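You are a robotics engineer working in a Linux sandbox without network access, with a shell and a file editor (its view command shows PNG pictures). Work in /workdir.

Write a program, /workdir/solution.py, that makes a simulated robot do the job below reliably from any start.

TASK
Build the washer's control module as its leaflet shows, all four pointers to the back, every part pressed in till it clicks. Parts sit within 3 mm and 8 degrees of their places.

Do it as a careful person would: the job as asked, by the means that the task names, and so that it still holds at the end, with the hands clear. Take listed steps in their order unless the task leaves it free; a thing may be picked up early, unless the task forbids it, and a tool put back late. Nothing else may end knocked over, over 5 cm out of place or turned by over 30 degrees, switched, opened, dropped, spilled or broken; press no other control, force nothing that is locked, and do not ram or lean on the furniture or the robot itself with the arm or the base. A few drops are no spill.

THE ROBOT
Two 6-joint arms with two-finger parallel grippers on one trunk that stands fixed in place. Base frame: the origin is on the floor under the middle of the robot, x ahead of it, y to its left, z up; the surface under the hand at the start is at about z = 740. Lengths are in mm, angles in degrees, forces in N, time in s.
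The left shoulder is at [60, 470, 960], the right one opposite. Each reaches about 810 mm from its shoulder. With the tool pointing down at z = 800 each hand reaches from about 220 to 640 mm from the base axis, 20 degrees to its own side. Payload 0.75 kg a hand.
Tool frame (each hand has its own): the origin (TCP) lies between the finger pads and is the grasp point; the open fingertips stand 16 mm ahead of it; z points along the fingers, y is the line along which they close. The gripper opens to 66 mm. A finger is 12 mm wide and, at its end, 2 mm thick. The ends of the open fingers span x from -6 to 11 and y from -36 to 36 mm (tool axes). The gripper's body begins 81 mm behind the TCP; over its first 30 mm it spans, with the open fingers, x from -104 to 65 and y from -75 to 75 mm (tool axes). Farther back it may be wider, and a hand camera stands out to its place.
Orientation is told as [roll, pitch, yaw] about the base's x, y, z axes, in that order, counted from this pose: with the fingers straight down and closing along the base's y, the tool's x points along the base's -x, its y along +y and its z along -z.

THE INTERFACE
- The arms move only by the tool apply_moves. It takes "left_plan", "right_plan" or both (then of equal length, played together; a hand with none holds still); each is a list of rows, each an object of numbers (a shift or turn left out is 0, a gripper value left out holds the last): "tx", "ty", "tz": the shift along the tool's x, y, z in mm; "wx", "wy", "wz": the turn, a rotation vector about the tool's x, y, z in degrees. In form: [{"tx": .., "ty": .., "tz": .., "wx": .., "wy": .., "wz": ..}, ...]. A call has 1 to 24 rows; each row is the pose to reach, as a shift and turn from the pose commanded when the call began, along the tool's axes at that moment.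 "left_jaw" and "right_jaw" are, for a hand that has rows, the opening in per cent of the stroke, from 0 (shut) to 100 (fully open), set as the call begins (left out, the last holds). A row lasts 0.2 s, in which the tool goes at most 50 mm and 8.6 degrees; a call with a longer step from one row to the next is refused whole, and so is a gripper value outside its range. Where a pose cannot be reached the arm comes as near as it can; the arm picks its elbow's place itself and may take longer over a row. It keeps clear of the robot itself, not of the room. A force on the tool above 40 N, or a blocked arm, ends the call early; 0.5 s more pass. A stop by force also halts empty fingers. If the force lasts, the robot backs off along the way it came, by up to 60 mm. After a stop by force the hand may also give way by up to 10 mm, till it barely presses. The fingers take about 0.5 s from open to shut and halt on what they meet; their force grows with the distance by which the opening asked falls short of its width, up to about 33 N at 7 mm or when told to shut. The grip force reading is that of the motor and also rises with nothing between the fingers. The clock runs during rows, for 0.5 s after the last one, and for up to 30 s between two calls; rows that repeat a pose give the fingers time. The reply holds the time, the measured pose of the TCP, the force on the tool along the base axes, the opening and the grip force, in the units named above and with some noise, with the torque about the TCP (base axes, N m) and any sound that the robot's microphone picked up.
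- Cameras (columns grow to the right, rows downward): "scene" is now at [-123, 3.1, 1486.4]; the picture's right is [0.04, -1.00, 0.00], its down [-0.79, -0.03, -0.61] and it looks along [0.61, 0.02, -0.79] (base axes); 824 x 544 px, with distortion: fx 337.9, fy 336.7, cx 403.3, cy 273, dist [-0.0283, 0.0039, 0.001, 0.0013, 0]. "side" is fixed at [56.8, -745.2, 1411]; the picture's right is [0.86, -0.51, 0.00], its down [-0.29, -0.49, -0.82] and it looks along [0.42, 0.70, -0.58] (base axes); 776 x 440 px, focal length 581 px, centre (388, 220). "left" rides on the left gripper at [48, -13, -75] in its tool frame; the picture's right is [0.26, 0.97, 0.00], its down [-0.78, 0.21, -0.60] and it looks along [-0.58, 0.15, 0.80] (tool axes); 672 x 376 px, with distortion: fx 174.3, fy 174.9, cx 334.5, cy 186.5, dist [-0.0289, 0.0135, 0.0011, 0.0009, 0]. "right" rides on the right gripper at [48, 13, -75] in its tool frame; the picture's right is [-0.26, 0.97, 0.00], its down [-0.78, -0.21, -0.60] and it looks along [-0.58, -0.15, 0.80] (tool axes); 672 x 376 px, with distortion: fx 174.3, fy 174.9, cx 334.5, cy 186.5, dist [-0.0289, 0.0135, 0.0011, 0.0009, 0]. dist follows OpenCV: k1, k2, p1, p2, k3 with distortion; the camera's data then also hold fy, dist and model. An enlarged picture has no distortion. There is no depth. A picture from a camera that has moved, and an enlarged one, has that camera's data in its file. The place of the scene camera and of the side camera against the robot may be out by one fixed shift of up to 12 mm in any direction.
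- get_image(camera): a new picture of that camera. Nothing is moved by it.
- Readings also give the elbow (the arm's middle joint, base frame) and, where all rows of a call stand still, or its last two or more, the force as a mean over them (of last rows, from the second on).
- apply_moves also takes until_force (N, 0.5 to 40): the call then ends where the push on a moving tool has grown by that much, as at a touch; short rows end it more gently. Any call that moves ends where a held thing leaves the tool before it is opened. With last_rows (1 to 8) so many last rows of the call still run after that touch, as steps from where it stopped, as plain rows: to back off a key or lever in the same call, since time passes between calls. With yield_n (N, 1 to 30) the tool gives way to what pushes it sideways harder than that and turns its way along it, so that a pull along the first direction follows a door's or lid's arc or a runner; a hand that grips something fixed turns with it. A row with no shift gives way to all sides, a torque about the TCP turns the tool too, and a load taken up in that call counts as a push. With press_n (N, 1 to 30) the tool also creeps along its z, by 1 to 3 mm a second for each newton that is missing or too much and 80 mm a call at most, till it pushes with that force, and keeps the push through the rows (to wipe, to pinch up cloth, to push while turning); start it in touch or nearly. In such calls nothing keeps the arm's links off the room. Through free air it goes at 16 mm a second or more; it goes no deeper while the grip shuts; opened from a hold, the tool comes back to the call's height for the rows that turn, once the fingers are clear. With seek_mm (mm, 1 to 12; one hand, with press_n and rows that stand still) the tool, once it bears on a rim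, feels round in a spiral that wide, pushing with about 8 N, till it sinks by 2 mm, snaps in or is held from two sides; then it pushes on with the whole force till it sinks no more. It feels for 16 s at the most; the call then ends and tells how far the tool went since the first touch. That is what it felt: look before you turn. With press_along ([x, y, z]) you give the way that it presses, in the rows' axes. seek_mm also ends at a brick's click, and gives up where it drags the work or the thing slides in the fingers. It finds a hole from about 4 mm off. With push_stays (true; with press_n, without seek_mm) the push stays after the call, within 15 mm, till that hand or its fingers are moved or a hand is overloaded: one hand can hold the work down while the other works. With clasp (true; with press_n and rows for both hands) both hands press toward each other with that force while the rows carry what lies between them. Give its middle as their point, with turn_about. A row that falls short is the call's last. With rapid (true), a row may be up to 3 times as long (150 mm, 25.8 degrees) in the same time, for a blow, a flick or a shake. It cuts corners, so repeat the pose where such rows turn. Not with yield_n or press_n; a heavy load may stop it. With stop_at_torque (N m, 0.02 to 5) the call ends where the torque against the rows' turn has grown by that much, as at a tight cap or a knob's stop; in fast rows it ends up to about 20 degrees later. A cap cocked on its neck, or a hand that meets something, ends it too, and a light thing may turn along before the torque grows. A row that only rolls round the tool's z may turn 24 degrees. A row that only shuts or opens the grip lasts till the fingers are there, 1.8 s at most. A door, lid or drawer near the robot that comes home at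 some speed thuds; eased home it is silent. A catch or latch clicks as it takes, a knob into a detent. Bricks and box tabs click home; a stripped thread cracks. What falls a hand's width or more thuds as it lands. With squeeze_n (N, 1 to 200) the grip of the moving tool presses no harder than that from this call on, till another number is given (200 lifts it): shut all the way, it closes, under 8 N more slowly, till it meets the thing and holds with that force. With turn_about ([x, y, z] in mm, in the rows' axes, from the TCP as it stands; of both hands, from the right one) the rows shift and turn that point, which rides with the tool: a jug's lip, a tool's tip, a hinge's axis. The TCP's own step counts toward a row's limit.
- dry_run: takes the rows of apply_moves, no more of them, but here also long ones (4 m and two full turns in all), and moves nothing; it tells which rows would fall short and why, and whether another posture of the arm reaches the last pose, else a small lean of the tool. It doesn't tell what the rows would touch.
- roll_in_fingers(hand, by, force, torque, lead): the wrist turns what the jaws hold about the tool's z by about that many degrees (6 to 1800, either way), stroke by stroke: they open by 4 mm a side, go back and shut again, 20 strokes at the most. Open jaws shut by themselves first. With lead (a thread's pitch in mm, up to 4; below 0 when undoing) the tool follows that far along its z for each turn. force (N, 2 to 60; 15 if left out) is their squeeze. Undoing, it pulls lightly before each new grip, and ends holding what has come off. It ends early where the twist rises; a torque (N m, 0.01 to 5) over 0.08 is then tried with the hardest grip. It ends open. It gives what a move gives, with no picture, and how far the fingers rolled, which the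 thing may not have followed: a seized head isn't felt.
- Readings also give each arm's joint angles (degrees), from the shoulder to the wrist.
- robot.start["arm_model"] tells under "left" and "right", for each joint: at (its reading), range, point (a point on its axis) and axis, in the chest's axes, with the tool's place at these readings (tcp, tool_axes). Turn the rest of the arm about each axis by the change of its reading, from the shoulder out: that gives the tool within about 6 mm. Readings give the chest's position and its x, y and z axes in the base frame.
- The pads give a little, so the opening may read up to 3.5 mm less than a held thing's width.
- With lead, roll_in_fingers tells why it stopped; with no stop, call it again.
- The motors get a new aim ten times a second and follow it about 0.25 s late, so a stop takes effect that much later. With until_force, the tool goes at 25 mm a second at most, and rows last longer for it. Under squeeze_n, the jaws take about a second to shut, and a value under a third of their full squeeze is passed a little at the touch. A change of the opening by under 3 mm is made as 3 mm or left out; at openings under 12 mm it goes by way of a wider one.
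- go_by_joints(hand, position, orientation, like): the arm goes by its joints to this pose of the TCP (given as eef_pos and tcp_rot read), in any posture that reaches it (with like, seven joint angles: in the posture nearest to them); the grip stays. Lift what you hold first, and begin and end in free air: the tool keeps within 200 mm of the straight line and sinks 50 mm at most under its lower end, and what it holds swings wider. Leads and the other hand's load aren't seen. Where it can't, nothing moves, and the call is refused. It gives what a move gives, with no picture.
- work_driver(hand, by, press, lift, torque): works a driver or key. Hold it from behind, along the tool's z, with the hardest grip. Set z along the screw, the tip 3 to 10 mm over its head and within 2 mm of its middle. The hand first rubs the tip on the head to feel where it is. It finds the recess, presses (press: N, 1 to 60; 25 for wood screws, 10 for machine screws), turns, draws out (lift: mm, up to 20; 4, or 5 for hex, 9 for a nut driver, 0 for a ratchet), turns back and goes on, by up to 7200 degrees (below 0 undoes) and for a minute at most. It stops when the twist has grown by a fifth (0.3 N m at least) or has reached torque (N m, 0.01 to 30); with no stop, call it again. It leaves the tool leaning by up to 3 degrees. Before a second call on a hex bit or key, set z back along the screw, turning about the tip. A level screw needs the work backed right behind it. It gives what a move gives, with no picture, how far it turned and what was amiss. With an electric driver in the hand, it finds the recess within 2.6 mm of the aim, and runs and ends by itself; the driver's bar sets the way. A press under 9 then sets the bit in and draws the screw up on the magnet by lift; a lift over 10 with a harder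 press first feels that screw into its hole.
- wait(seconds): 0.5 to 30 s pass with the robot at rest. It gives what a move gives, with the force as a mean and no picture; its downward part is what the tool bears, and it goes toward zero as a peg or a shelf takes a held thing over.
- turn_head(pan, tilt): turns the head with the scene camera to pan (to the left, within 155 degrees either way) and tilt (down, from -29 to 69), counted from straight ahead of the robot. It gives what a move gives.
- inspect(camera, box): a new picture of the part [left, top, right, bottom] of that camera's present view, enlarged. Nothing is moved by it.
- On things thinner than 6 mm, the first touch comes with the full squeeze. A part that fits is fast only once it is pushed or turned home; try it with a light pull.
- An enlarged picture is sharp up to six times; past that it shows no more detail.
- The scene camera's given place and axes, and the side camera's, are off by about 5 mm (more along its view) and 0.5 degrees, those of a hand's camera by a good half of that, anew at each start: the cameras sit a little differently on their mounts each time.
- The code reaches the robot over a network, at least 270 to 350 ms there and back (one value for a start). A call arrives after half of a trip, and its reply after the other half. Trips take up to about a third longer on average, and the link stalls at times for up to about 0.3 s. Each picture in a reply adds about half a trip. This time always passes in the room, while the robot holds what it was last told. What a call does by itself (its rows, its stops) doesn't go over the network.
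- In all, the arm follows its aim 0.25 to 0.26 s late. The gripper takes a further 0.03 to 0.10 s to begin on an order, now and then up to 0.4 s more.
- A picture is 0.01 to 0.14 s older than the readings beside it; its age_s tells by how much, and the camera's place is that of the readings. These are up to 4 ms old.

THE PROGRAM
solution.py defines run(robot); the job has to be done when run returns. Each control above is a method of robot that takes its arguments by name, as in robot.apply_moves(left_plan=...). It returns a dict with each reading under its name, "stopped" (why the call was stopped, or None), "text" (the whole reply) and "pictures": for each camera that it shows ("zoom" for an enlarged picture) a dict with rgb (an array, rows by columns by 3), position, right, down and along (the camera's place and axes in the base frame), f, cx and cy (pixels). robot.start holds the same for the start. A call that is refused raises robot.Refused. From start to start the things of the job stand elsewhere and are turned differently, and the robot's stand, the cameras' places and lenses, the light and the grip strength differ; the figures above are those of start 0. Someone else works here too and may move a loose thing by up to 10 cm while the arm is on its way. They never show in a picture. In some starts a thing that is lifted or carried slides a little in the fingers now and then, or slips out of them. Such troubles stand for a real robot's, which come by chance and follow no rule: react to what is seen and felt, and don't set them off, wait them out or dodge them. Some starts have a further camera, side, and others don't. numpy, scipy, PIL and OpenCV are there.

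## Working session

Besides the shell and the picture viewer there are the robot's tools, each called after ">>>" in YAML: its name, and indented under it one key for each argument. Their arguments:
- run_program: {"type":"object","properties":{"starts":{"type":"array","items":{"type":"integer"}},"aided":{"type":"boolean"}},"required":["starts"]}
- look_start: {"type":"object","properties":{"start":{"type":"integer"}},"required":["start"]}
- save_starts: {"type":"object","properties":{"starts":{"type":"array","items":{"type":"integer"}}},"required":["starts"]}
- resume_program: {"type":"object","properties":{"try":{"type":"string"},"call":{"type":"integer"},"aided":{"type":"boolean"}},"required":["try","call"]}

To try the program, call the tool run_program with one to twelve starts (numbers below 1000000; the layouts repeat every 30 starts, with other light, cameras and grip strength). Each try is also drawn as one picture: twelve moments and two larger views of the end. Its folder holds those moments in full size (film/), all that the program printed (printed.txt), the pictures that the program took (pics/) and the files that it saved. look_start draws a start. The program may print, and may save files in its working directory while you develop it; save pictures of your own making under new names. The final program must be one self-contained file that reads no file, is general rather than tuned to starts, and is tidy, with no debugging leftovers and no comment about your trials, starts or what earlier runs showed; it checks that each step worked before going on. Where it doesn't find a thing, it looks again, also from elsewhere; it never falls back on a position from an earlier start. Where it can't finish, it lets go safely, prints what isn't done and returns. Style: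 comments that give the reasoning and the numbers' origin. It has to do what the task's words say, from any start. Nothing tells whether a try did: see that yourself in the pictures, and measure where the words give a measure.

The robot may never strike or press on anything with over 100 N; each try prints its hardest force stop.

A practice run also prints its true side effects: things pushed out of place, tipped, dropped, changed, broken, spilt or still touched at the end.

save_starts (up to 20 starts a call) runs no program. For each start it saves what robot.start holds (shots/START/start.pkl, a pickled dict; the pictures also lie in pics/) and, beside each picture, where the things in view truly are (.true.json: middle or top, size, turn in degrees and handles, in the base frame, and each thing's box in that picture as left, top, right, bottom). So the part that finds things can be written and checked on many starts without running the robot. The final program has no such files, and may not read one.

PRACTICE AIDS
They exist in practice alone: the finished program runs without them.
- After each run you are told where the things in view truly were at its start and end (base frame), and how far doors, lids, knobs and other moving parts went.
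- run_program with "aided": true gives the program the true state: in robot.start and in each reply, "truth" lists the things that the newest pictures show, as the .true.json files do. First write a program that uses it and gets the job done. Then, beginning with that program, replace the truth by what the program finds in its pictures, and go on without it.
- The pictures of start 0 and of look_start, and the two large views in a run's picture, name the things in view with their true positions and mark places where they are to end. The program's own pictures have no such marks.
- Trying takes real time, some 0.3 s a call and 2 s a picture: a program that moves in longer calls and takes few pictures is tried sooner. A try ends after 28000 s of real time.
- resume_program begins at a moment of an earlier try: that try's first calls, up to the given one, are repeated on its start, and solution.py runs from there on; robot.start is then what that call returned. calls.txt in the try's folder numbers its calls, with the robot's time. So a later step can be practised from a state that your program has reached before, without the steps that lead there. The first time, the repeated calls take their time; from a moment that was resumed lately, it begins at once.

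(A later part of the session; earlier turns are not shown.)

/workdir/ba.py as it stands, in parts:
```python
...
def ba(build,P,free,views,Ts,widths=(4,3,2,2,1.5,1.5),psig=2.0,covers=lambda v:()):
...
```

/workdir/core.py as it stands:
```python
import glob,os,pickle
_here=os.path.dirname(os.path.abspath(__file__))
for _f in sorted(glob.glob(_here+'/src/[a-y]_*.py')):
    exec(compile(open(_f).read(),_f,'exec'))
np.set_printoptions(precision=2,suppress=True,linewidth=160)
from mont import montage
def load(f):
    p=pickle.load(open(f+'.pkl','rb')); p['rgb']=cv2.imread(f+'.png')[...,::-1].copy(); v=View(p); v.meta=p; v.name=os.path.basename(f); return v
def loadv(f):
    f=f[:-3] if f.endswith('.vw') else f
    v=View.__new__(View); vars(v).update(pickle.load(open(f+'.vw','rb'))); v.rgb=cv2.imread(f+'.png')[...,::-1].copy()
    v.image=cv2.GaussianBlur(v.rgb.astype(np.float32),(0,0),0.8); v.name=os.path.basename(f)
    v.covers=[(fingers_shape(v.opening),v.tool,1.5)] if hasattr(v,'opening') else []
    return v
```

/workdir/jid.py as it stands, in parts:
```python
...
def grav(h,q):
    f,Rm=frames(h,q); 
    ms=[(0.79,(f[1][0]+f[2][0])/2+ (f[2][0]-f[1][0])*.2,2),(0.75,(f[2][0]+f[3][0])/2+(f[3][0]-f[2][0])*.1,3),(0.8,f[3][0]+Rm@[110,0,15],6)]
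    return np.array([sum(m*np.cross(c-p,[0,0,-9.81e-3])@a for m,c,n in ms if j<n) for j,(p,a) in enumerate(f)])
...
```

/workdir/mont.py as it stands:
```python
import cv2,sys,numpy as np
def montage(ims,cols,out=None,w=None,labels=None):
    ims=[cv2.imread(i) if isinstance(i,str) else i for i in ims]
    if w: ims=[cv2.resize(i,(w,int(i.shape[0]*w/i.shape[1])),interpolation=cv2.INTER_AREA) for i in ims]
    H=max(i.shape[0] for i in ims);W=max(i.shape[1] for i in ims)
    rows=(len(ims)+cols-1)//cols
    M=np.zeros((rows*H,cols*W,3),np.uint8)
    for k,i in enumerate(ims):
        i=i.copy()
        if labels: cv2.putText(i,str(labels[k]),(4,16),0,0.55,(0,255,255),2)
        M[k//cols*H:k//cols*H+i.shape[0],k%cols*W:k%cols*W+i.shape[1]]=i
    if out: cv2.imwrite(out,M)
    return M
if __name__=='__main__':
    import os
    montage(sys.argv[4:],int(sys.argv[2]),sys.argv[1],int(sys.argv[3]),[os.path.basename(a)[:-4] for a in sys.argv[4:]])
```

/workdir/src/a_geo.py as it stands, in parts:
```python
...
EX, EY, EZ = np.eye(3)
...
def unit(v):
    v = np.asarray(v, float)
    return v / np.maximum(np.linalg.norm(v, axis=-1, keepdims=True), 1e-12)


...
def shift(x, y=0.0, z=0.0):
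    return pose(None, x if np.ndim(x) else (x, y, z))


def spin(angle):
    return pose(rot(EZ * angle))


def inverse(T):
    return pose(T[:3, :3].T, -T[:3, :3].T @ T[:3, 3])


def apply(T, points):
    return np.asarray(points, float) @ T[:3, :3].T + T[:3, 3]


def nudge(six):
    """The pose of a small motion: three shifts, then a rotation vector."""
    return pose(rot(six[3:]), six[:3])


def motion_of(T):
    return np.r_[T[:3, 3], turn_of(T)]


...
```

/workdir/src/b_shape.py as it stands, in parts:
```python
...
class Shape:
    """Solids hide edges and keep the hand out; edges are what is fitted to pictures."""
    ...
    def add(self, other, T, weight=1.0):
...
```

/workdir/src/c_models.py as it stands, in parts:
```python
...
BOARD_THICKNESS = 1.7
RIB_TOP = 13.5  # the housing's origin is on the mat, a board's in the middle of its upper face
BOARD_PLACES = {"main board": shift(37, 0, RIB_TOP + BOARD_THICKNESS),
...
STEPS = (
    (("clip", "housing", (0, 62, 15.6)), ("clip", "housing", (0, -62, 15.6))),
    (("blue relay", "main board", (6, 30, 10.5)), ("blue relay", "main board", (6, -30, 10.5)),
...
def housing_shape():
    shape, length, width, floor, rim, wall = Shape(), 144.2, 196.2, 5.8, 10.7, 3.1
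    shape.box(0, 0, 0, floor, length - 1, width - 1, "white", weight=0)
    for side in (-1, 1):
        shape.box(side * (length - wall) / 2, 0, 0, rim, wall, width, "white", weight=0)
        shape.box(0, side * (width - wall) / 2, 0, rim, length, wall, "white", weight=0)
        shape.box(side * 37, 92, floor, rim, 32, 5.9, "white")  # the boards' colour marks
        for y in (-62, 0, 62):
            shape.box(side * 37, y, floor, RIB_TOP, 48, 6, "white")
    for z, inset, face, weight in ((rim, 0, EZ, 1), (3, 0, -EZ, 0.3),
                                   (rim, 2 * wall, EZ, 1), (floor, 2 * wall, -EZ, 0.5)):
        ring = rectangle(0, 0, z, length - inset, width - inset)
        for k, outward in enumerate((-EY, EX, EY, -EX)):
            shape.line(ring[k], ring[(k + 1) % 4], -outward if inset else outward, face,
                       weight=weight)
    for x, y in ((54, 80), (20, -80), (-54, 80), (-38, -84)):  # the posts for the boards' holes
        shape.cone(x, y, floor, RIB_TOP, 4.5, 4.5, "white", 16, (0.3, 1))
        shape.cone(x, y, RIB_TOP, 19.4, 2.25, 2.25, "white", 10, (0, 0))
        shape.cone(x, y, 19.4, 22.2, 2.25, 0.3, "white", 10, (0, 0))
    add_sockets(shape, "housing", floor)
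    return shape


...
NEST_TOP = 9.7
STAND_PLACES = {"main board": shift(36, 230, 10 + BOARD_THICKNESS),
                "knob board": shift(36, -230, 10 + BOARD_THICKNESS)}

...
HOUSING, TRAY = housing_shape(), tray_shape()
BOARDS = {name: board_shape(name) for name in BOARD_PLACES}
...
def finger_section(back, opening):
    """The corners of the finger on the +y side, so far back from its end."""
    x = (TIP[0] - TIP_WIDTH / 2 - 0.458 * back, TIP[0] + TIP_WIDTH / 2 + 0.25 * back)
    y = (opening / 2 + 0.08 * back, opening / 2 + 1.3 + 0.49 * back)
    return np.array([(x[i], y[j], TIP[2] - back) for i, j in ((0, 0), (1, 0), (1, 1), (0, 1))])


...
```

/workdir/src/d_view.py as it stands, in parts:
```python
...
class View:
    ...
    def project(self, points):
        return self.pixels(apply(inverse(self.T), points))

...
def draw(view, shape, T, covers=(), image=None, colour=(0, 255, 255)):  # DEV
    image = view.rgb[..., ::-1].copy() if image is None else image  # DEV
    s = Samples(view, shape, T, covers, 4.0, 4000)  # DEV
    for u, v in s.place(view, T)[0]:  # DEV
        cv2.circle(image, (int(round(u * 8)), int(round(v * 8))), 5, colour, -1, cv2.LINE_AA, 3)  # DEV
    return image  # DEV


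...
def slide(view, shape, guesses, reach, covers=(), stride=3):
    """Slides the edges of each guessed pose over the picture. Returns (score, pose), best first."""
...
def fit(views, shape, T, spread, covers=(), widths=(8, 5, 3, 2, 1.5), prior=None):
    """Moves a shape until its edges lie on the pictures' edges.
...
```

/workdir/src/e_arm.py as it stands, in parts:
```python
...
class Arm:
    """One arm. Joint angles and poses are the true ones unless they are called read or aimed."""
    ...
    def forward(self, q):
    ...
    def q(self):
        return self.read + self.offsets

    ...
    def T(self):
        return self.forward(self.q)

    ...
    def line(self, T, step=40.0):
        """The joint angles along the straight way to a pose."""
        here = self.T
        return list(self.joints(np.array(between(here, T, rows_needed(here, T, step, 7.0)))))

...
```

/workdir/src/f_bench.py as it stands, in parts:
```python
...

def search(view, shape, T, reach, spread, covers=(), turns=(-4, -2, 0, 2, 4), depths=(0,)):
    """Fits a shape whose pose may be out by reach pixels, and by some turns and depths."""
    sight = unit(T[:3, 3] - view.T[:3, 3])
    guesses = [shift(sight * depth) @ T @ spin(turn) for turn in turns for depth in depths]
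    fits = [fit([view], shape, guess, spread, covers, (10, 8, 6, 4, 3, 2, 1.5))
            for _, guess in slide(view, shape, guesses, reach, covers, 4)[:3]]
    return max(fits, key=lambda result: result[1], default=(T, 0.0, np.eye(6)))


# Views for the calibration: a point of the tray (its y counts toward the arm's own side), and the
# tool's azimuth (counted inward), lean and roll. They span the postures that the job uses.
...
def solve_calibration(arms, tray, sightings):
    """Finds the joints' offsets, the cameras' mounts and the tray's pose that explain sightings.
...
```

>>> run_program:
  starts: [0,1]

```text
start 0: the program ran to its end; ended at 186 s after 75 calls; force stops 0; side effects: none; picture: runs/009_start0/film.png
truly, at the start (base frame, mm): nylon clip middle [368.0, -73.0, 758.0], turned 99.0 degrees; nylon clip middle [350.0, -167.0, 758.0], turned -19.0 degrees; main circuit board middle [556.0, 200.0, 773.0], turned -90.0 degrees; knob circuit board middle [556.0, -260.0, 772.0], turned -90.0 degrees; black relay middle [639.0, 232.0, 750.0], turned -58.0 degrees; blue relay middle [504.0, 265.0, 759.0], turned 170.0 degrees; blue relay middle [490.0, 90.0, 759.0], turned -159.0 degrees; black relay middle [435.0, 116.0, 759.0], turned -97.0 degrees; jumper plug middle [340.0, 236.0, 757.0], turned -84.0 degrees; plug-in fuse middle [372.0, 289.0, 756.0], turned -90.0 degrees; cycle dial middle [429.0, -364.0, 760.0], turned -112.0 degrees; option knob middle [375.0, -219.0, 760.0], turned -175.0 degrees; option knob middle [387.0, -32.0, 760.0], turned -58.0 degrees; option knob middle [352.0, -261.0, 760.0], turned 57.0 degrees; display module middle [335.0, 53.0, 761.0], turned -4.0 degrees; green key middle [634.0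, -160.0, 748.0], turned -82.0 degrees
truly, at the end (base frame, mm): nylon clip middle [368.0, -73.0, 758.0], turned 99.0 degrees; nylon clip middle [350.0, -167.0, 758.0], turned -19.0 degrees; main circuit board middle [556.0, 200.0, 773.0], turned -90.0 degrees; knob circuit board middle [556.0, -260.0, 772.0], turned -90.0 degrees; black relay middle [639.0, 232.0, 750.0], turned -58.0 degrees; blue relay middle [504.0, 265.0, 759.0], turned 170.0 degrees; blue relay middle [490.0, 90.0, 759.0], turned -159.0 degrees; black relay middle [435.0, 116.0, 759.0], turned -97.0 degrees; jumper plug middle [340.0, 236.0, 757.0], turned -84.0 degrees; plug-in fuse middle [372.0, 289.0, 756.0], turned -90.0 degrees; cycle dial middle [429.0, -364.0, 760.0], turned -112.0 degrees; option knob middle [375.0, -219.0, 760.0], turned -175.0 degrees; option knob middle [387.0, -32.0, 760.0], turned -58.0 degrees; option knob middle [352.0, -261.0, 760.0], turned 57.0 degrees; display module middle [335.0, 53.0, 761.0], turned -4.0 degrees; green key middle [634.0, -160.0, 748.0], turned -82.0 degrees
0.51 0.39 0.47 0.1  0.13 0.06] t 0.6
left 2 pos [459.   269.89 867.18] off [-1.36 -2.24  9.41  0.46  0.37 -0.07] share 0.92 [0.24 0.15 0.18 0.04 0.07 0.05] t 0.6
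left 3 pos [411.85 134.38 868.42] off [-0.15 -3.71 -0.79 -1.64 -0.43  0.08] share 0.94 [0.26 0.09 0.27 0.07 0.06 0.06] t 0.6
left 4 pos [477.1  165.81 861.79] off [-0.04 -2.01  0.22 -0.81 -0.04  0.22] share 0.95 [0.2  0.07 0.26 0.06 0.05 0.05] t 0.7
left 5 pos [402.9   58.6  855.91] off [ 2.57 -0.87  0.45  0.49 -0.73  0.07] share 0.90 [0.11 0.08 0.12 0.05 0.1  0.04] t 0.5
left 6 pos [461.3   90.74 861.34] off [ 1.75 -5.43 -0.21 -0.48 -0.3   0.01] share 0.75 [0.08 0.08 0.14 0.12 0.07 0.06] t 0.6
left 7 pos [456.21 175.84 867.38] off [ 0.07 -0.28  0.12  0.12  0.12  0.09] share 0.91 [0.25 0.14 0.33 0.11 0.1  0.07] t 0.5
right 0 pos [ 474.9  -199.74  865.43] off [ 3.09  1.65  4.07  0.92 -1.14 -2.64] share 0.89 [0.15 0.14 0.19 0.05 0.15 0.05] t 0.6
right 1 pos [ 356.78 -333.37  859.87] off [ 4.24 -0.26 -1.73  1.31 -0.48  0.64] share 0.88 [0.15 0.07 0.5  0.12 0.16 0.04] t 0.5
right 2 pos [ 468.02 -331.56  859.05] off [-0.04  0.16 -2.09  0.37 -0.22 -0.15] share 0.88 [0.28 0.17 0.22 0.05 0.09 0.06] t 0.5
right 3 pos [ 407.3  -193.98  856.8 ] off [ 2.22 -0.44 -0.29  0.06 -0.17 -0.2 ] share 0.91 [0.31 0.12 0.33 0.08 0.07 0.07] t 0.5
right 4 pos [ 470.97 -225.4   856.06] off [ 0.19 -0.94 -0.08  0.01 -0.02 -0.09] share 0.91 [0.23 0.09 0.29 0.07 0.06 0.06] t 0.6
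right 5 pos [ 400.05 -117.34  852.48] off [-2.49 -0.26  0.93  0.41  0.5   0.18] share 0.89 [0.11 0.09 0.12 0.05 0.1  0.04] t 0.5
right 6 pos [ 456.47 -147.97  858.05] off [-0.36 -1.12  0.48 -0.01  0.04  0.15] share 0.90 [0.08 0.08 0.14 0.12 0.07 0.05] t 0.6
right 7 pos [ 453.06 -232.26  854.74] off [ 0.04  0.44 -0.48  0.13 -0.05 -0.09] share 0.93 [0.25 0.15 0.29 0.1  0.1  0.07] t 0.5
tray [514.13 -31.37 750.77  -0.02   0.28  -0.37]
rms [0.66 2.01 0.43 0.31 0.14 0.2 ]
left [ 1.6   0.41 -0.31 -3.11  0.54 -0.32] [ 0.93  3.62 -0.92 -0.11  0.23  0.01] [[-0.15 -2.39 -0.76 -0.2  -0.21 -0.2 ]
 [ 0.16 -0.27  0.14  0.17  0.21  0.22]]
right [ 0.82  0.24 -0.09 -2.71  2.48  2.2 ] [-3.01 -0.16  3.47  0.17  0.19  0.04] [[-0.12 -2.33 -0.7  -0.18 -0.21 -0.23]
 [ 0.14 -0.31  0.16  0.17  0.17  0.21]]
['stopped', 'text', '3.30 times; it has an f, cx and cy of its own', 'pictures']
[ 48.41 -12.36 -75.74 -31.02 -23.95  72.49]
[ 48.74 -11.39 -75.79 -30.99 -23.93  72.5 ]
[ 48.41 -11.93 -75.53 -30.99 -24.02  72.5 ]
[ 49.15 -11.72 -74.89 -31.02 -24.08  72.52]
20.2
0.0
20.2
0.0

start 1: the program ran to its end; ended at 180 s after 77 calls; force stops 0; side effects: none; picture: runs/009_start1/film.png
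truly, at the start (base frame, mm): nylon clip middle [415.0, 32.0, 758.0], turned 15.0 degrees; nylon clip middle [579.0, -147.0, 758.0], turned 138.0 degrees; main circuit board middle [656.0, 300.0, 773.0], turned -90.0 degrees; knob circuit board middle [656.0, -160.0, 772.0], turned -90.0 degrees; black relay middle [437.0, 120.0, 759.0], turned -160.0 degrees; blue relay middle [529.0, 460.0, 748.0], turned 168.0 degrees; blue relay middle [586.0, 331.0, 759.0], turned -124.0 degrees; black relay middle [516.0, 299.0, 759.0], turned -159.0 degrees; jumper plug middle [499.0, 32.0, 757.0], turned -114.0 degrees; plug-in fuse middle [492.0, 368.0, 756.0], turned 13.0 degrees; cycle dial middle [441.0, -254.0, 760.0], turned -134.0 degrees; option knob middle [498.0, 99.0, 760.0], turned 88.0 degrees; option knob middle [502.0, 173.0, 760.0], turned -143.0 degrees; option knob middle [531.0, -71.0, 760.0], turned -179.0 degrees; display module middle [458.0, 176.0, 761.0], turned 171.0 degrees; green key middle [458.0, -193.0, 757.0], turned -115.0 degrees
truly, at the end (base frame, mm): nylon clip middle [415.0, 32.0, 758.0], turned 15.0 degrees; nylon clip middle [579.0, -147.0, 758.0], turned 138.0 degrees; main circuit board middle [656.0, 300.0, 773.0], turned -90.0 degrees; knob circuit board middle [656.0, -160.0, 772.0], turned -90.0 degrees; black relay middle [437.0, 120.0, 759.0], turned -160.0 degrees; blue relay middle [529.0, 460.0, 748.0], turned 168.0 degrees; blue relay middle [586.0, 331.0, 759.0], turned -124.0 degrees; black relay middle [516.0, 299.0, 759.0], turned -159.0 degrees; jumper plug middle [499.0, 32.0, 757.0], turned -114.0 degrees; plug-in fuse middle [492.0, 368.0, 756.0], turned 13.0 degrees; cycle dial middle [441.0, -254.0,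 760.0], turned -134.0 degrees; option knob middle [498.0, 99.0, 760.0], turned 88.0 degrees; option knob middle [502.0, 173.0, 760.0], turned -143.0 degrees; option knob middle [528.0, -158.0, 760.0], turned -177.0 degrees; display module middle [458.0, 176.0, 761.0], turned 171.0 degrees; green key middle [458.0, -193.0, 757.0], turned -115.0 degrees
5] share 0.90 [0.13 0.08 0.12 0.04 0.08 0.05] t 0.6
left 2 pos [570.3  365.72 854.62] off [ 1.    2.49  2.07  0.3   0.19 -0.6 ] share 0.92 [0.25 0.17 0.19 0.05 0.09 0.05] t 0.5
left 3 pos [506.21 233.18 854.24] off [-0.52  0.43  0.06  0.39  0.43 -0.  ] share 0.93 [0.26 0.09 0.27 0.07 0.06 0.06] t 0.6
left 4 pos [570.46 264.15 855.9 ] off [0.02 0.36 1.32 0.03 0.05 0.17] share 0.95 [0.19 0.07 0.25 0.06 0.05 0.05] t 0.7
left 5 pos [497.25 154.42 852.48] off [ 1.42  0.22  0.68  0.2  -0.2  -0.14] share 0.88 [0.12 0.07 0.13 0.05 0.1  0.05] t 0.5
left 6 pos [554.04 186.93 860.56] off [ 1.57 -4.76 -0.62 -0.41 -0.09  0.14] share 0.75 [0.08 0.09 0.15 0.13 0.08 0.06] t 0.6
left 7 pos [550.21 270.66 867.81] off [ 0.24 -0.9  -0.17 -0.08  0.02 -0.  ] share 0.92 [0.23 0.15 0.3  0.1  0.1  0.06] t 0.6
right 0 pos [ 574.01 -102.02  857.25] off [ 8.74  0.94 -8.61 -1.43  2.01 -4.14] share 0.82 [0.17 0.16 0.22 0.06 0.18 0.05] t 0.7
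right 1 pos [553.82 -17.9  860.8 ] off [ 1.94 -5.28  0.03 -0.85 -0.35 -1.21] share 0.82 [0.16 0.09 0.11 0.05 0.09 0.06] t 0.6
right 2 pos [ 578.89 -222.59  860.72] off [ 2.73 -1.57  6.95  2.16 -0.73  1.81] share 0.92 [0.25 0.15 0.19 0.04 0.08 0.05] t 0.5
right 3 pos [ 493.29 -122.9   857.33] off [ 2.63  0.52  0.07 -0.94  0.11 -0.2 ] share 0.92 [0.42 0.08 0.38 0.09 0.08 0.09] t 0.5
right 4 pos [ 555.13 -155.11  855.47] off [ 0.74  0.13  1.11 -0.23 -0.18 -0.15] share 0.93 [0.31 0.09 0.37 0.08 0.07 0.07] t 0.5
right 5 pos [503.51 -12.2  852.09] off [-0.61  0.65  0.54 -0.23  0.08 -0.16] share 0.90 [0.13 0.09 0.14 0.06 0.1  0.06] t 0.5
right 6 pos [559.57 -44.76 859.07] off [-1.06 -1.02  1.38 -0.31 -0.01 -0.08] share 0.91 [0.08 0.07 0.14 0.13 0.07 0.06] t 0.6
right 7 pos [ 558.15 -126.44  857.32] off [ 0.2  -0.15 -0.43  0.15  0.02 -0.2 ] share 0.94 [0.24 0.15 0.28 0.09 0.09 0.06] t 0.5
tray [616.52  74.26 753.39  -0.02  -0.06   0.66]
rms [0.46 1.66 0.59 0.25 0.12 0.22]
left [-0.4  -0.31  0.29  0.01  1.73  0.43] [-1.33 -1.03  0.01 -0.07  0.07 -0.01] [[-0.16 -2.42 -0.68 -0.15 -0.21 -0.22]
 [ 0.13 -0.33  0.15  0.24  0.21  0.2 ]]
right [ 1.82  0.16 -0.53 -3.69 -0.48 -1.71] [-2.64  2.8   2.24  0.1   0.08 -0.03] [[-0.17 -2.39 -0.75 -0.23 -0.19 -0.2 ]
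 [ 0.16 -0.25  0.14  0.26  0.26  0.2 ]]
['stopped', 'text', '3.30 times; it has an f, cx and cy of its own', 'pictures']
[ 49.14 -13.55 -75.91 -31.05 -24.02  72.39]
[ 49.03 -13.   -76.01 -31.07 -23.92  72.5 ]
[ 48.98 -13.28 -76.3  -31.11 -23.95  72.45]
[ 49.11 -13.1  -76.11 -31.02 -24.01  72.64]
20.2
0.0
19.5
0.0
```

```bash
cd /workdir; head -8 runs/009_start0/printed.txt; cat > v.py <<'EOF'
from core import *
stage=Shape().add(TRAY,np.eye(4)).add(HOUSING,np.eye(4))
for n in BOARDS: stage.add(BOARDS[n],STAND_PLACES[n])
ims=[]
for f in ['0/cal_left6','1/cal_left6','0/cal_left1','0/cal_right6']:
    v=loadv('runs/009_start'+f); ims.append(draw(v,stage,v.T@v.seen,v.covers))
for f in ['0/own_left20','0/own_left0','0/own_right20','1/own_left20','1/own_right20']:
    v=loadv('runs/009_start'+f); im=((v.rgb[...,::-1]/255)**.6*255).astype(np.uint8).copy()
    a,b=finger_section(0,v.opening),finger_section(40,v.opening)
    for s in(1,-1):
        A,B=[v.project(apply(v.tool,x*(1,s,1))) for x in(a,b)]
        for k in range(4):
            for p,q in((A[k],B[k]),(A[k],A[k-1])): cv2.line(im,tuple(p.astype(int)),tuple(q.astype(int)),(0,255,255),1)
    ims.append(im)
montage(ims,3,'tmp/m.png',660)
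EOF
python v.py
```

```text
mat [515. -40. 751.   0.   0.   0.]
tray [519.59 -40.3  741.02  -0.32   0.22   0.03] 0.8980406423049557
h [ 1.01  0.07  0.21  0.05 -0.    0.04] 0.9394131993271077
main board [-0.03  0.07  0.12  0.03 -0.02  0.03] 0.9091274961971518
knob board [-0.1   0.03 -0.06  0.01  0.04  0.03] 0.9216229189851531
left 0 pos [476.62 130.82 850.57] off [-9.08 -4.91  6.21  0.33 -1.41  3.02] share 0.78 [0.17 0.13 0.28 0.07 0.17 0.05] t 0.7
left 1 pos [329.83 366.16 846.61] off [ -1.77 -13.8   -2.87   0.23  -0.42   0.53] share 0.87 [0.51 0.39 0.47 0.1  0.13 0.06] t 0.6
left 2 pos [459.   269.89 867.18] off [-1.36 -2.24  9.41  0.46  0.37 -0.07] share 0.92 [0.24 0.15 0.18 0.04 0.07 0.05] t 0.6
```

View /workdir/tmp/m.png

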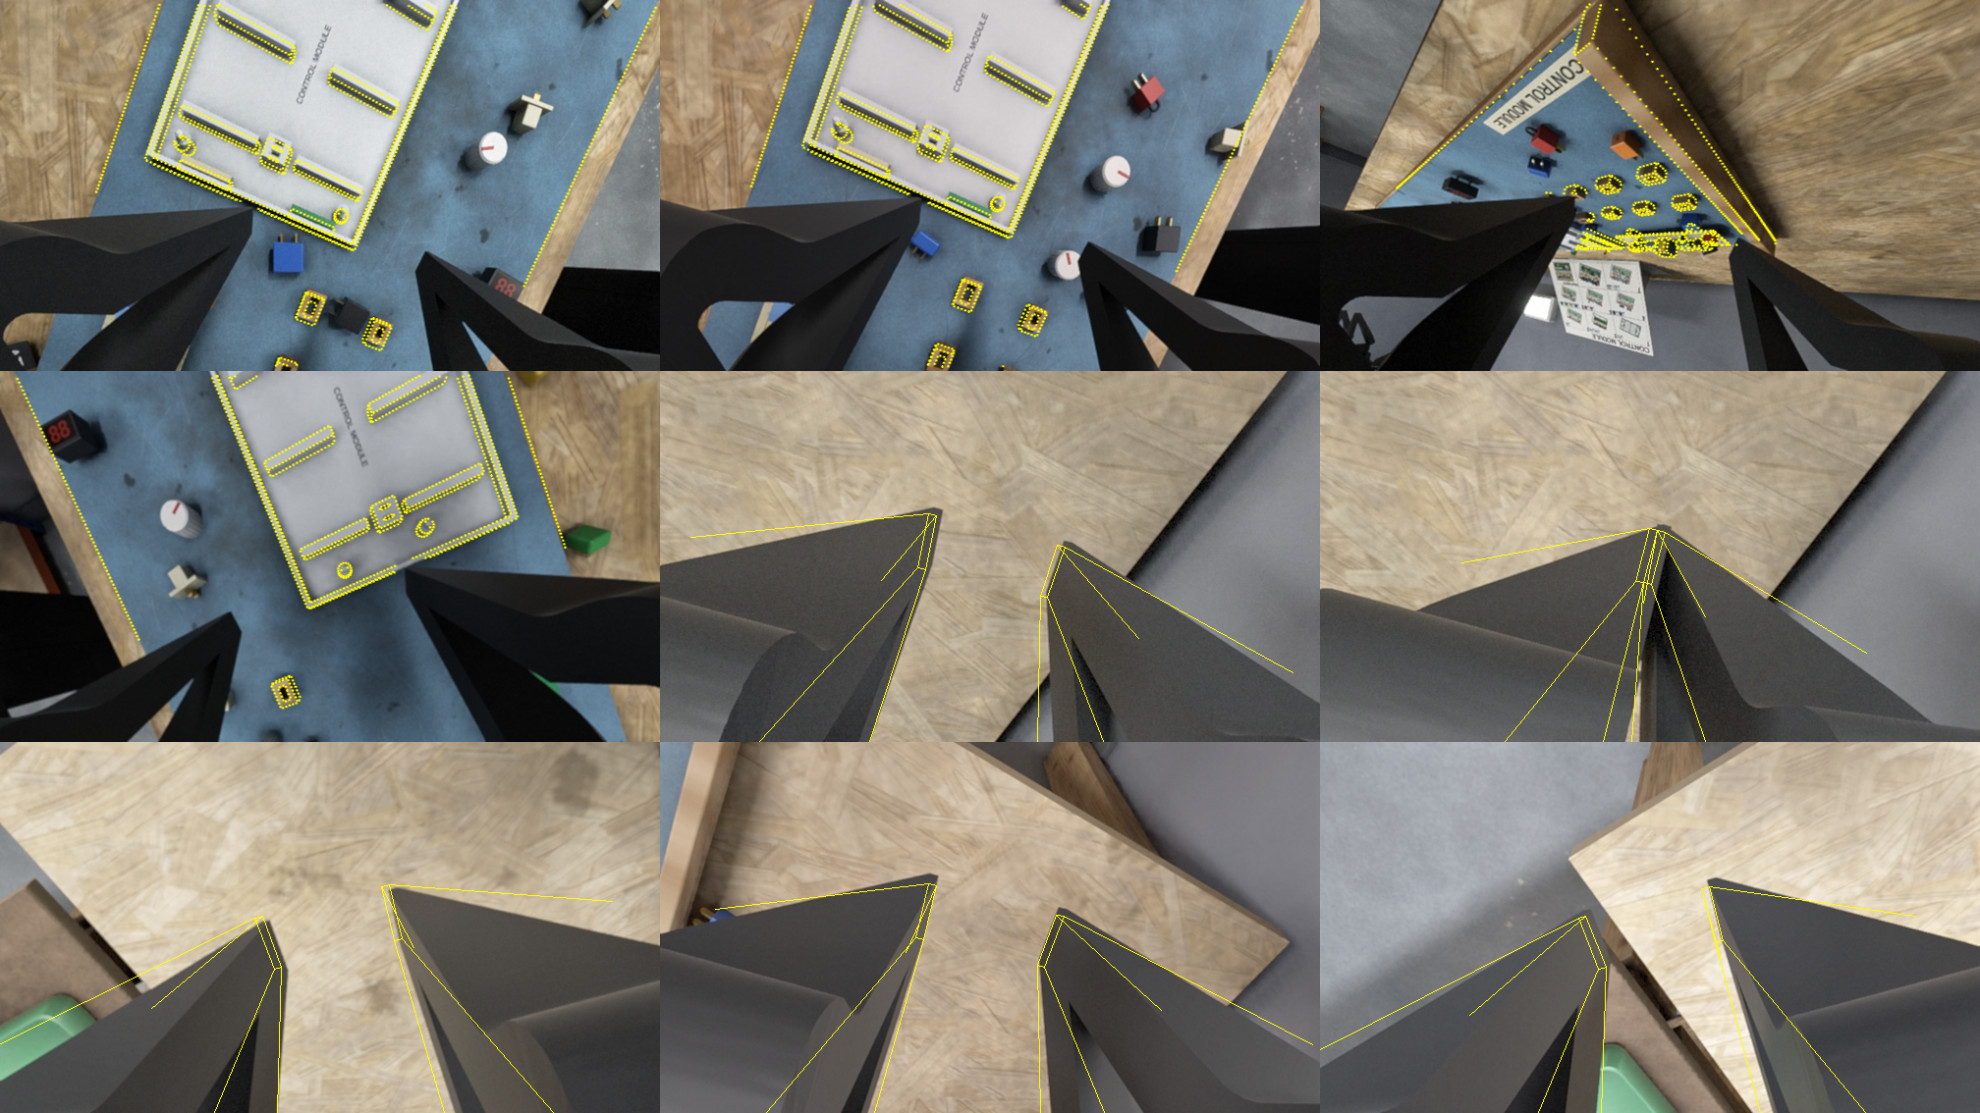

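```bash
cd /workdir; python - <<'EOF'
import re
s=open('src/f_bench.py').read()
a=s.index('def search('); b=s.index('# Views for the calibration')
new='''def refit(views, shape, T, spread, covers=(), enough=0.88, hop=3.5):
    """Fits a shape, then hops aside: a fit may have settled on the next edge of several alike."""
    best = fit(views, shape, T, spread, covers, (10, 8, 6, 4, 3, 2, 1.5))
    for _ in range(3):
        if best[1] > enough:
            break
        hops = [fit(views, shape, best[0] @ shift(way * hop), spread, covers, (6, 4, 3, 2, 1.5), T)
                for way in (EX, -EX, EY, -EY, EZ, -EZ)]
        better = max(hops, key=lambda result: result[1])
        if better[1] < best[1] + 0.01:
            break
        best = better
    return best


def search(view, shape, T, reach, spread, covers=(), turns=(-4, -2, 0, 2, 4), depths=(0,)):
    """Fits a shape whose pose may be out by reach pixels, and by some turns and depths."""
    sight = unit(T[:3, 3] - view.T[:3, 3])
    guesses = [shift(sight * depth) @ T @ spin(turn) for turn in turns for depth in depths]
    fits = [fit([view], shape, guess, spread, covers, (10, 8, 6, 4, 3, 2))
            for guess in [T] + [found for _, found in slide(view, shape, guesses, reach, covers, 4)[:3]]]
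    return refit([view], shape, max(fits, key=lambda result: result[1])[0], spread, covers)


'''
open('src/f_bench.py','w').write(s[:a]+new+s[b:])
EOF
cat > cal2.py <<'EOF'
from ba import *
def build(p):
    s=Shape().add(TRAY,shift(p['tx'],0,p['tz'])).add(HOUSING,shift(p['hx'],p['hy'],p['hz']))
    for n in BOARDS: s.add(BOARDS[n],STAND_PLACES[n])
    return s
P=dict(tx=0,tz=0,hx=0,hy=0,hz=0); stage=build(P)
for st in(0,1):
    class R: start=pickle.load(open(f'shots/{st}/start.pkl','rb'))
    arms=[Arm(R,n) for n in('left','right')]
    vs=[loadv(f) for f in sorted(glob.glob(f'runs/009_start{st}/cal_*.vw'))]
    Ts=[]
    for v in vs:
        T,sh,_=refit([v],stage,v.T@v.seen,[10,10,10,3,3,3],v.covers); Ts.append(T); print('%.2f>%.2f'%(v.share,sh),end=' ')
        arms[v.side=='right'].camera=v.camera
    sc=loadv(f'runs/009_start{st}/scene'); sc.covers=[]
    _,Ts=ba(build,P,list(P),vs+[sc],Ts+[sc.tray],(3,2,2,1.5,1.5),2,lambda v:v.covers)
    tray,miss=solve_calibration(arms,sc.tray,[(arms[v.side=='right'],v.read,inverse(v.T)@T) for v,T in zip(vs,Ts)])
    print(motion_of(tray)); print(miss); print(np.sqrt((miss**2).mean(0)))
    for a in arms: print(a.offsets,motion_of(a.mount))
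EOF
python cal2.py
```

```text
0.78>0.87 0.87>0.89 0.92>0.91 0.94>0.94 0.95>0.95 0.90>0.90 0.75>0.87 0.91>0.91 0.89>0.89 0.88>0.88 0.88>0.88 0.91>0.91 0.91>0.90 0.89>0.89 0.90>0.90 0.93>0.92 tx=-0.15(0.06) tz=-0.01(0.06) hx=0.81(0.07) hy=0.12(0.04) hz=0.47(0.07)
share [0.87 0.89 0.9  0.93 0.93 0.91 0.91 0.9  0.89 0.88 0.86 0.9  0.91 0.91 0.94 0.92 0.91]
[514.65 -31.99 750.23  -0.02   0.19  -0.41]
[[-0.03  0.04  0.08 -0.04  0.06  0.13]
 [ 1.94 -0.99 -2.33 -0.16 -0.12 -0.18]
 [-0.81  0.29  0.79  0.1   0.24  0.16]
 [-0.06  0.7  -0.54  0.09  0.12  0.07]
 [-0.36  0.16 -0.08  0.04  0.02  0.02]
 [ 0.   -0.27  0.55  0.03 -0.14 -0.06]
 [-0.2  -0.57 -0.21 -0.15 -0.15 -0.04]
 [ 0.42  0.52  0.66  0.09  0.02 -0.08]
 [-0.23 -0.27  0.02 -0.13  0.03 -0.01]
 [-0.08 -0.28 -0.8  -0.09  0.03  0.12]
 [ 0.56  0.32  0.12  0.05 -0.07 -0.05]
 [ 0.06  0.46  0.03  0.07 -0.04 -0.02]
 [ 0.25  0.25  0.13  0.12 -0.04 -0.07]
 [-1.2  -0.16  0.41  0.02  0.16  0.06]
 [ 0.37 -0.9   0.12 -0.12 -0.04  0.02]
 [ 0.01  0.45  0.01  0.09 -0.03 -0.04]]
[0.65 0.49 0.71 0.1  0.1  0.09]
[ 1.57  0.58 -0.51 -3.16  0.52 -0.34] [ 0.88  3.45 -0.74 -0.1   0.18  0.01]
[ 0.71  0.24 -0.1  -2.67  2.46  2.17] [-2.78 -0.08  3.9   0.13  0.16  0.04]
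0.88>0.87 0.90>0.91 0.92>0.92 0.93>0.93 0.95>0.95 0.88>0.88 0.75>0.87 0.92>0.92 0.82>0.91 0.82>0.91 0.92>0.92 0.92>0.92 0.93>0.93 0.90>0.90 0.91>0.91 0.94>0.94 tx=-0.13(0.06) tz=-0.05(0.06) hx=0.84(0.07) hy=0.05(0.04) hz=0.41(0.06)
share [0.88 0.92 0.9  0.92 0.93 0.9  0.91 0.91 0.91 0.91 0.9  0.91 0.92 0.93 0.95 0.92 0.92]
[616.9   73.96 753.12  -0.01  -0.11   0.62]
[[ 0.08 -0.04 -0.36 -0.03 -0.05  0.02]
 [-0.08 -0.33 -0.18 -0.03 -0.02  0.08]
 [-0.32 -0.21  0.3   0.01  0.05  0.  ]
 [-0.02  0.57 -0.12  0.11  0.05 -0.03]
 [-0.02  0.59  0.1   0.09  0.    0.02]
 [ 0.21  0.08  0.31  0.03 -0.01 -0.05]
 [-0.35 -0.4  -0.22 -0.2  -0.01  0.04]
 [ 0.46 -0.15  0.2  -0.01 -0.   -0.08]
 [-0.24 -0.27  0.04 -0.09  0.08  0.02]
 [ 0.25 -0.15 -0.46 -0.1  -0.02 -0.07]
 [ 0.45 -0.12 -0.23  0.11  0.03 -0.12]
 [ 0.01  0.56 -0.14  0.2  -0.1   0.1 ]
 [ 0.32  0.6   0.37  0.19 -0.06  0.02]
 [-0.57 -0.04  0.12 -0.12  0.07  0.09]
 [ 0.1  -0.76  0.28 -0.24 -0.05 -0.02]
 [-0.21  0.16  0.1   0.04  0.04 -0.03]]
[0.29 0.39 0.25 0.12 0.05 0.06]
[-0.46 -0.14  0.05  0.13  1.76  0.37] [-1.46 -1.15 -0.02 -0.03  0.07 -0.01]
[ 1.8   0.17 -0.54 -3.75 -0.49 -1.69] [-2.33  2.93  2.46  0.14 -0.   -0.03]
```

```bash
cd /workdir; python - <<'EOF'
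s=open('src/c_models.py').read()
s=s.replace('RIB_TOP = 13.5 ','RIB_TOP = 14.0 ').replace('62, 15.6)','62, 16.1)').replace('196.2, 5.8, 10.7, 3.1','196.2, 6.2, 11.1, 3.1').replace('(3, 0, -EZ, 0.3)','(3.4, 0, -EZ, 0.3)').replace('RIB_TOP, 19.4','RIB_TOP, 19.8').replace('19.4, 22.2','19.8, 22.6')
s=s.replace('''STAND_PLACES = {"main board": shift(36, 230, 10 + BOARD_THICKNESS),
                "knob board": shift(36, -230, 10 + BOARD_THICKNESS)}''','''STAND_PLACES = {"main board": shift(36, 230, 10 + BOARD_THICKNESS),
                "knob board": shift(36, -230, 10 + BOARD_THICKNESS), "housing": shift(0.9)}''')
open('src/c_models.py','w').write(s)
EOF
sed -i "s/add(HOUSING,np.eye(4))/add(HOUSING,STAND_PLACES['housing'])/" x_setup.py
cat > cal3.py <<'EOF'
from core import *
from jid import grav
stage=Shape().add(TRAY,np.eye(4)).add(HOUSING,shift(.9))
for n in BOARDS: stage.add(BOARDS[n],STAND_PLACES[n])
sets=[]
for st,tr in((0,shift(520,-30,751)),(1,shift(620,70,751))):
    class R: start=pickle.load(open(f'shots/{st}/start.pkl','rb'))
    for h in('left','right'):
        a=Arm(R,h); S=[]
        for f in sorted(glob.glob(f'runs/009_start{st}/cal_{h}*.vw')):
            v=loadv(f); a.camera=v.camera
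            T,sh,cov=refit([v],stage,v.T@v.seen,[10,10,10,3,3,3],v.covers); S.append((v.read,inverse(v.T)@T,grav(h,np.insert(v.read,2,0))))
        sets.append((a,tr,S))
def miss(a,tr,S,x):
    return np.array([motion_of(inverse(nudge(x[12:18])@shift(-a.shoulder)@a.forward(r+x[:6]+x[18:24]*(g-[0,7,2.7,0,0,0]))@nudge(x[6:12])@a.camera)@shift(-a.shoulder)@tr@inverse(s)) for r,s,g in S])
e=1e-3
for name,sig in(('plain',[e]*12),('base xyz',[5,5,5,e,e,e]+[e]*6),('base6',[5,5,5,.5,.5,e]+[e]*6),('sag',[e]*6+[e,.3,.3,.5,.5,e]),('base+sag',[5,5,5,e,e,e]+[e,.3,.3,.5,.5,e])):
    sig=np.r_[[3]*9,.4,.4,.4,sig]; print(name)
    for a,tr,S in sets:
        def sol(S): return least_squares(lambda x:np.r_[(miss(a,tr,S,x)/[.5,.5,.5,.1,.1,.1]).ravel(),x/sig],np.zeros(24),x_scale=sig).x
        x=sol(S); loo=np.array([miss(a,tr,S[i:i+1],sol(S[:i]+S[i+1:]))[0] for i in range(len(S))])
        print('  ',np.sqrt((miss(a,tr,S,x)**2).mean(0)),'loo',np.sqrt((loo**2).mean(0)),x[12:17],x[19:23])
EOF
python cal3.py
```

```text
plain
   [0.6  0.85 1.07 0.1  0.19 0.13] loo [0.78 1.13 1.6  0.1  0.25 0.17] [ 0. -0.  0.  0. -0.] [-0. -0. -0.  0.]
   [1.1  1.4  1.16 0.2  0.16 0.24] loo [1.37 1.9  1.83 0.3  0.21 0.27] [0. 0. 0. 0. 0.] [-0. -0. -0.  0.]
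   [1.46 1.17 1.26 0.28 0.18 0.23] loo [1.85 1.53 1.79 0.36 0.23 0.27] [ 0.  0.  0. -0.  0.] [-0.  0. -0.  0.]
   [0.58 0.42 0.41 0.14 0.11 0.15] loo [0.77 0.51 0.54 0.19 0.14 0.19] [-0. -0. -0. -0.  0.] [ 0.  0.  0. -0.]
base xyz
   [0.92 0.57 0.84 0.1  0.13 0.11] loo [1.64 0.79 1.07 0.14 0.2  0.16] [ 0.1  -2.37 -1.08  0.   -0.  ] [-0. -0. -0.  0.]
   [0.41 0.44 0.38 0.1  0.07 0.1 ] loo [0.68 0.62 0.53 0.14 0.13 0.13] [ 7.27 -0.25 -1.17 -0.   -0.  ] [-0. -0. -0. -0.]
   [0.21 0.39 0.23 0.09 0.04 0.04] loo [0.31 0.5  0.33 0.12 0.04 0.06] [ 7.57  1.94 -0.63 -0.    0.  ] [-0.  0.  0.  0.]
   [0.33 0.4  0.29 0.16 0.06 0.06] loo [0.51 0.56 0.37 0.21 0.09 0.08] [-2.1   2.27 -1.94  0.    0.  ] [ 0.  0.  0. -0.]
base6
   [0.85 0.51 0.79 0.09 0.11 0.1 ] loo [1.47 0.76 1.01 0.14 0.18 0.19] [ 1.4  -1.88 -1.59  0.06 -0.28] [-0. -0.  0.  0.]
   [0.43 0.4  0.32 0.09 0.06 0.09] loo [0.71 0.65 0.43 0.15 0.12 0.13] [ 7.51 -0.57 -1.08  0.07 -0.24] [-0. -0.  0. -0.]
   [0.18 0.31 0.22 0.08 0.03 0.04] loo [0.23 0.47 0.36 0.12 0.05 0.06] [ 7.91  0.69 -1.86 -0.04  0.21] [-0.  0.  0.  0.]
   [0.23 0.36 0.22 0.13 0.06 0.06] loo [0.34 0.56 0.36 0.19 0.11 0.09] [-2.32  3.1  -2.86 -0.13  0.41] [ 0.  0.  0. -0.]
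sag
   [0.65 0.6  0.84 0.13 0.19 0.13] loo [0.77 0.92 1.31 0.13 0.28 0.2 ] [-0. -0.  0.  0. -0.] [ 0.02 -0.27 -0.02  0.37]
   [0.94 1.11 0.93 0.22 0.15 0.17] loo [1.22 1.46 1.49 0.33 0.22 0.23] [ 0. -0.  0.  0.  0.] [-0.13 -0.15 -0.32  0.04]
   [1.41 1.13 1.21 0.27 0.18 0.24] loo [1.84 1.54 1.78 0.39 0.28 0.33] [ 0.  0.  0. -0.  0.] [-0.06 -0.03 -0.1   0.28]
   [0.57 0.43 0.33 0.11 0.09 0.12] loo [0.8  0.57 0.45 0.17 0.13 0.15] [-0.  0. -0. -0. -0.] [ 0.03  0.23  0.37 -0.19]
base+sag
   [0.88 0.54 0.79 0.12 0.13 0.1 ] loo [1.55 0.86 1.12 0.17 0.23 0.19] [-0.5  -2.   -0.66  0.   -0.  ] [-0.01 -0.1  -0.02  0.19]
   [0.41 0.45 0.36 0.1  0.06 0.08] loo [0.67 0.72 0.59 0.15 0.13 0.13] [ 7.1  -0.29 -1.1  -0.   -0.  ] [-0.01 -0.01 -0.13 -0.19]
   [0.22 0.39 0.25 0.06 0.03 0.04] loo [0.36 0.57 0.41 0.11 0.05 0.06] [ 7.59  1.9  -0.48 -0.    0.  ] [-0.01  0.07  0.19  0.08]
   [0.35 0.39 0.26 0.09 0.06 0.05] loo [0.59 0.68 0.34 0.15 0.11 0.09] [-1.9   2.39 -2.04  0.    0.  ] [ 0.05  0.18  0.33 -0.1 ]
```

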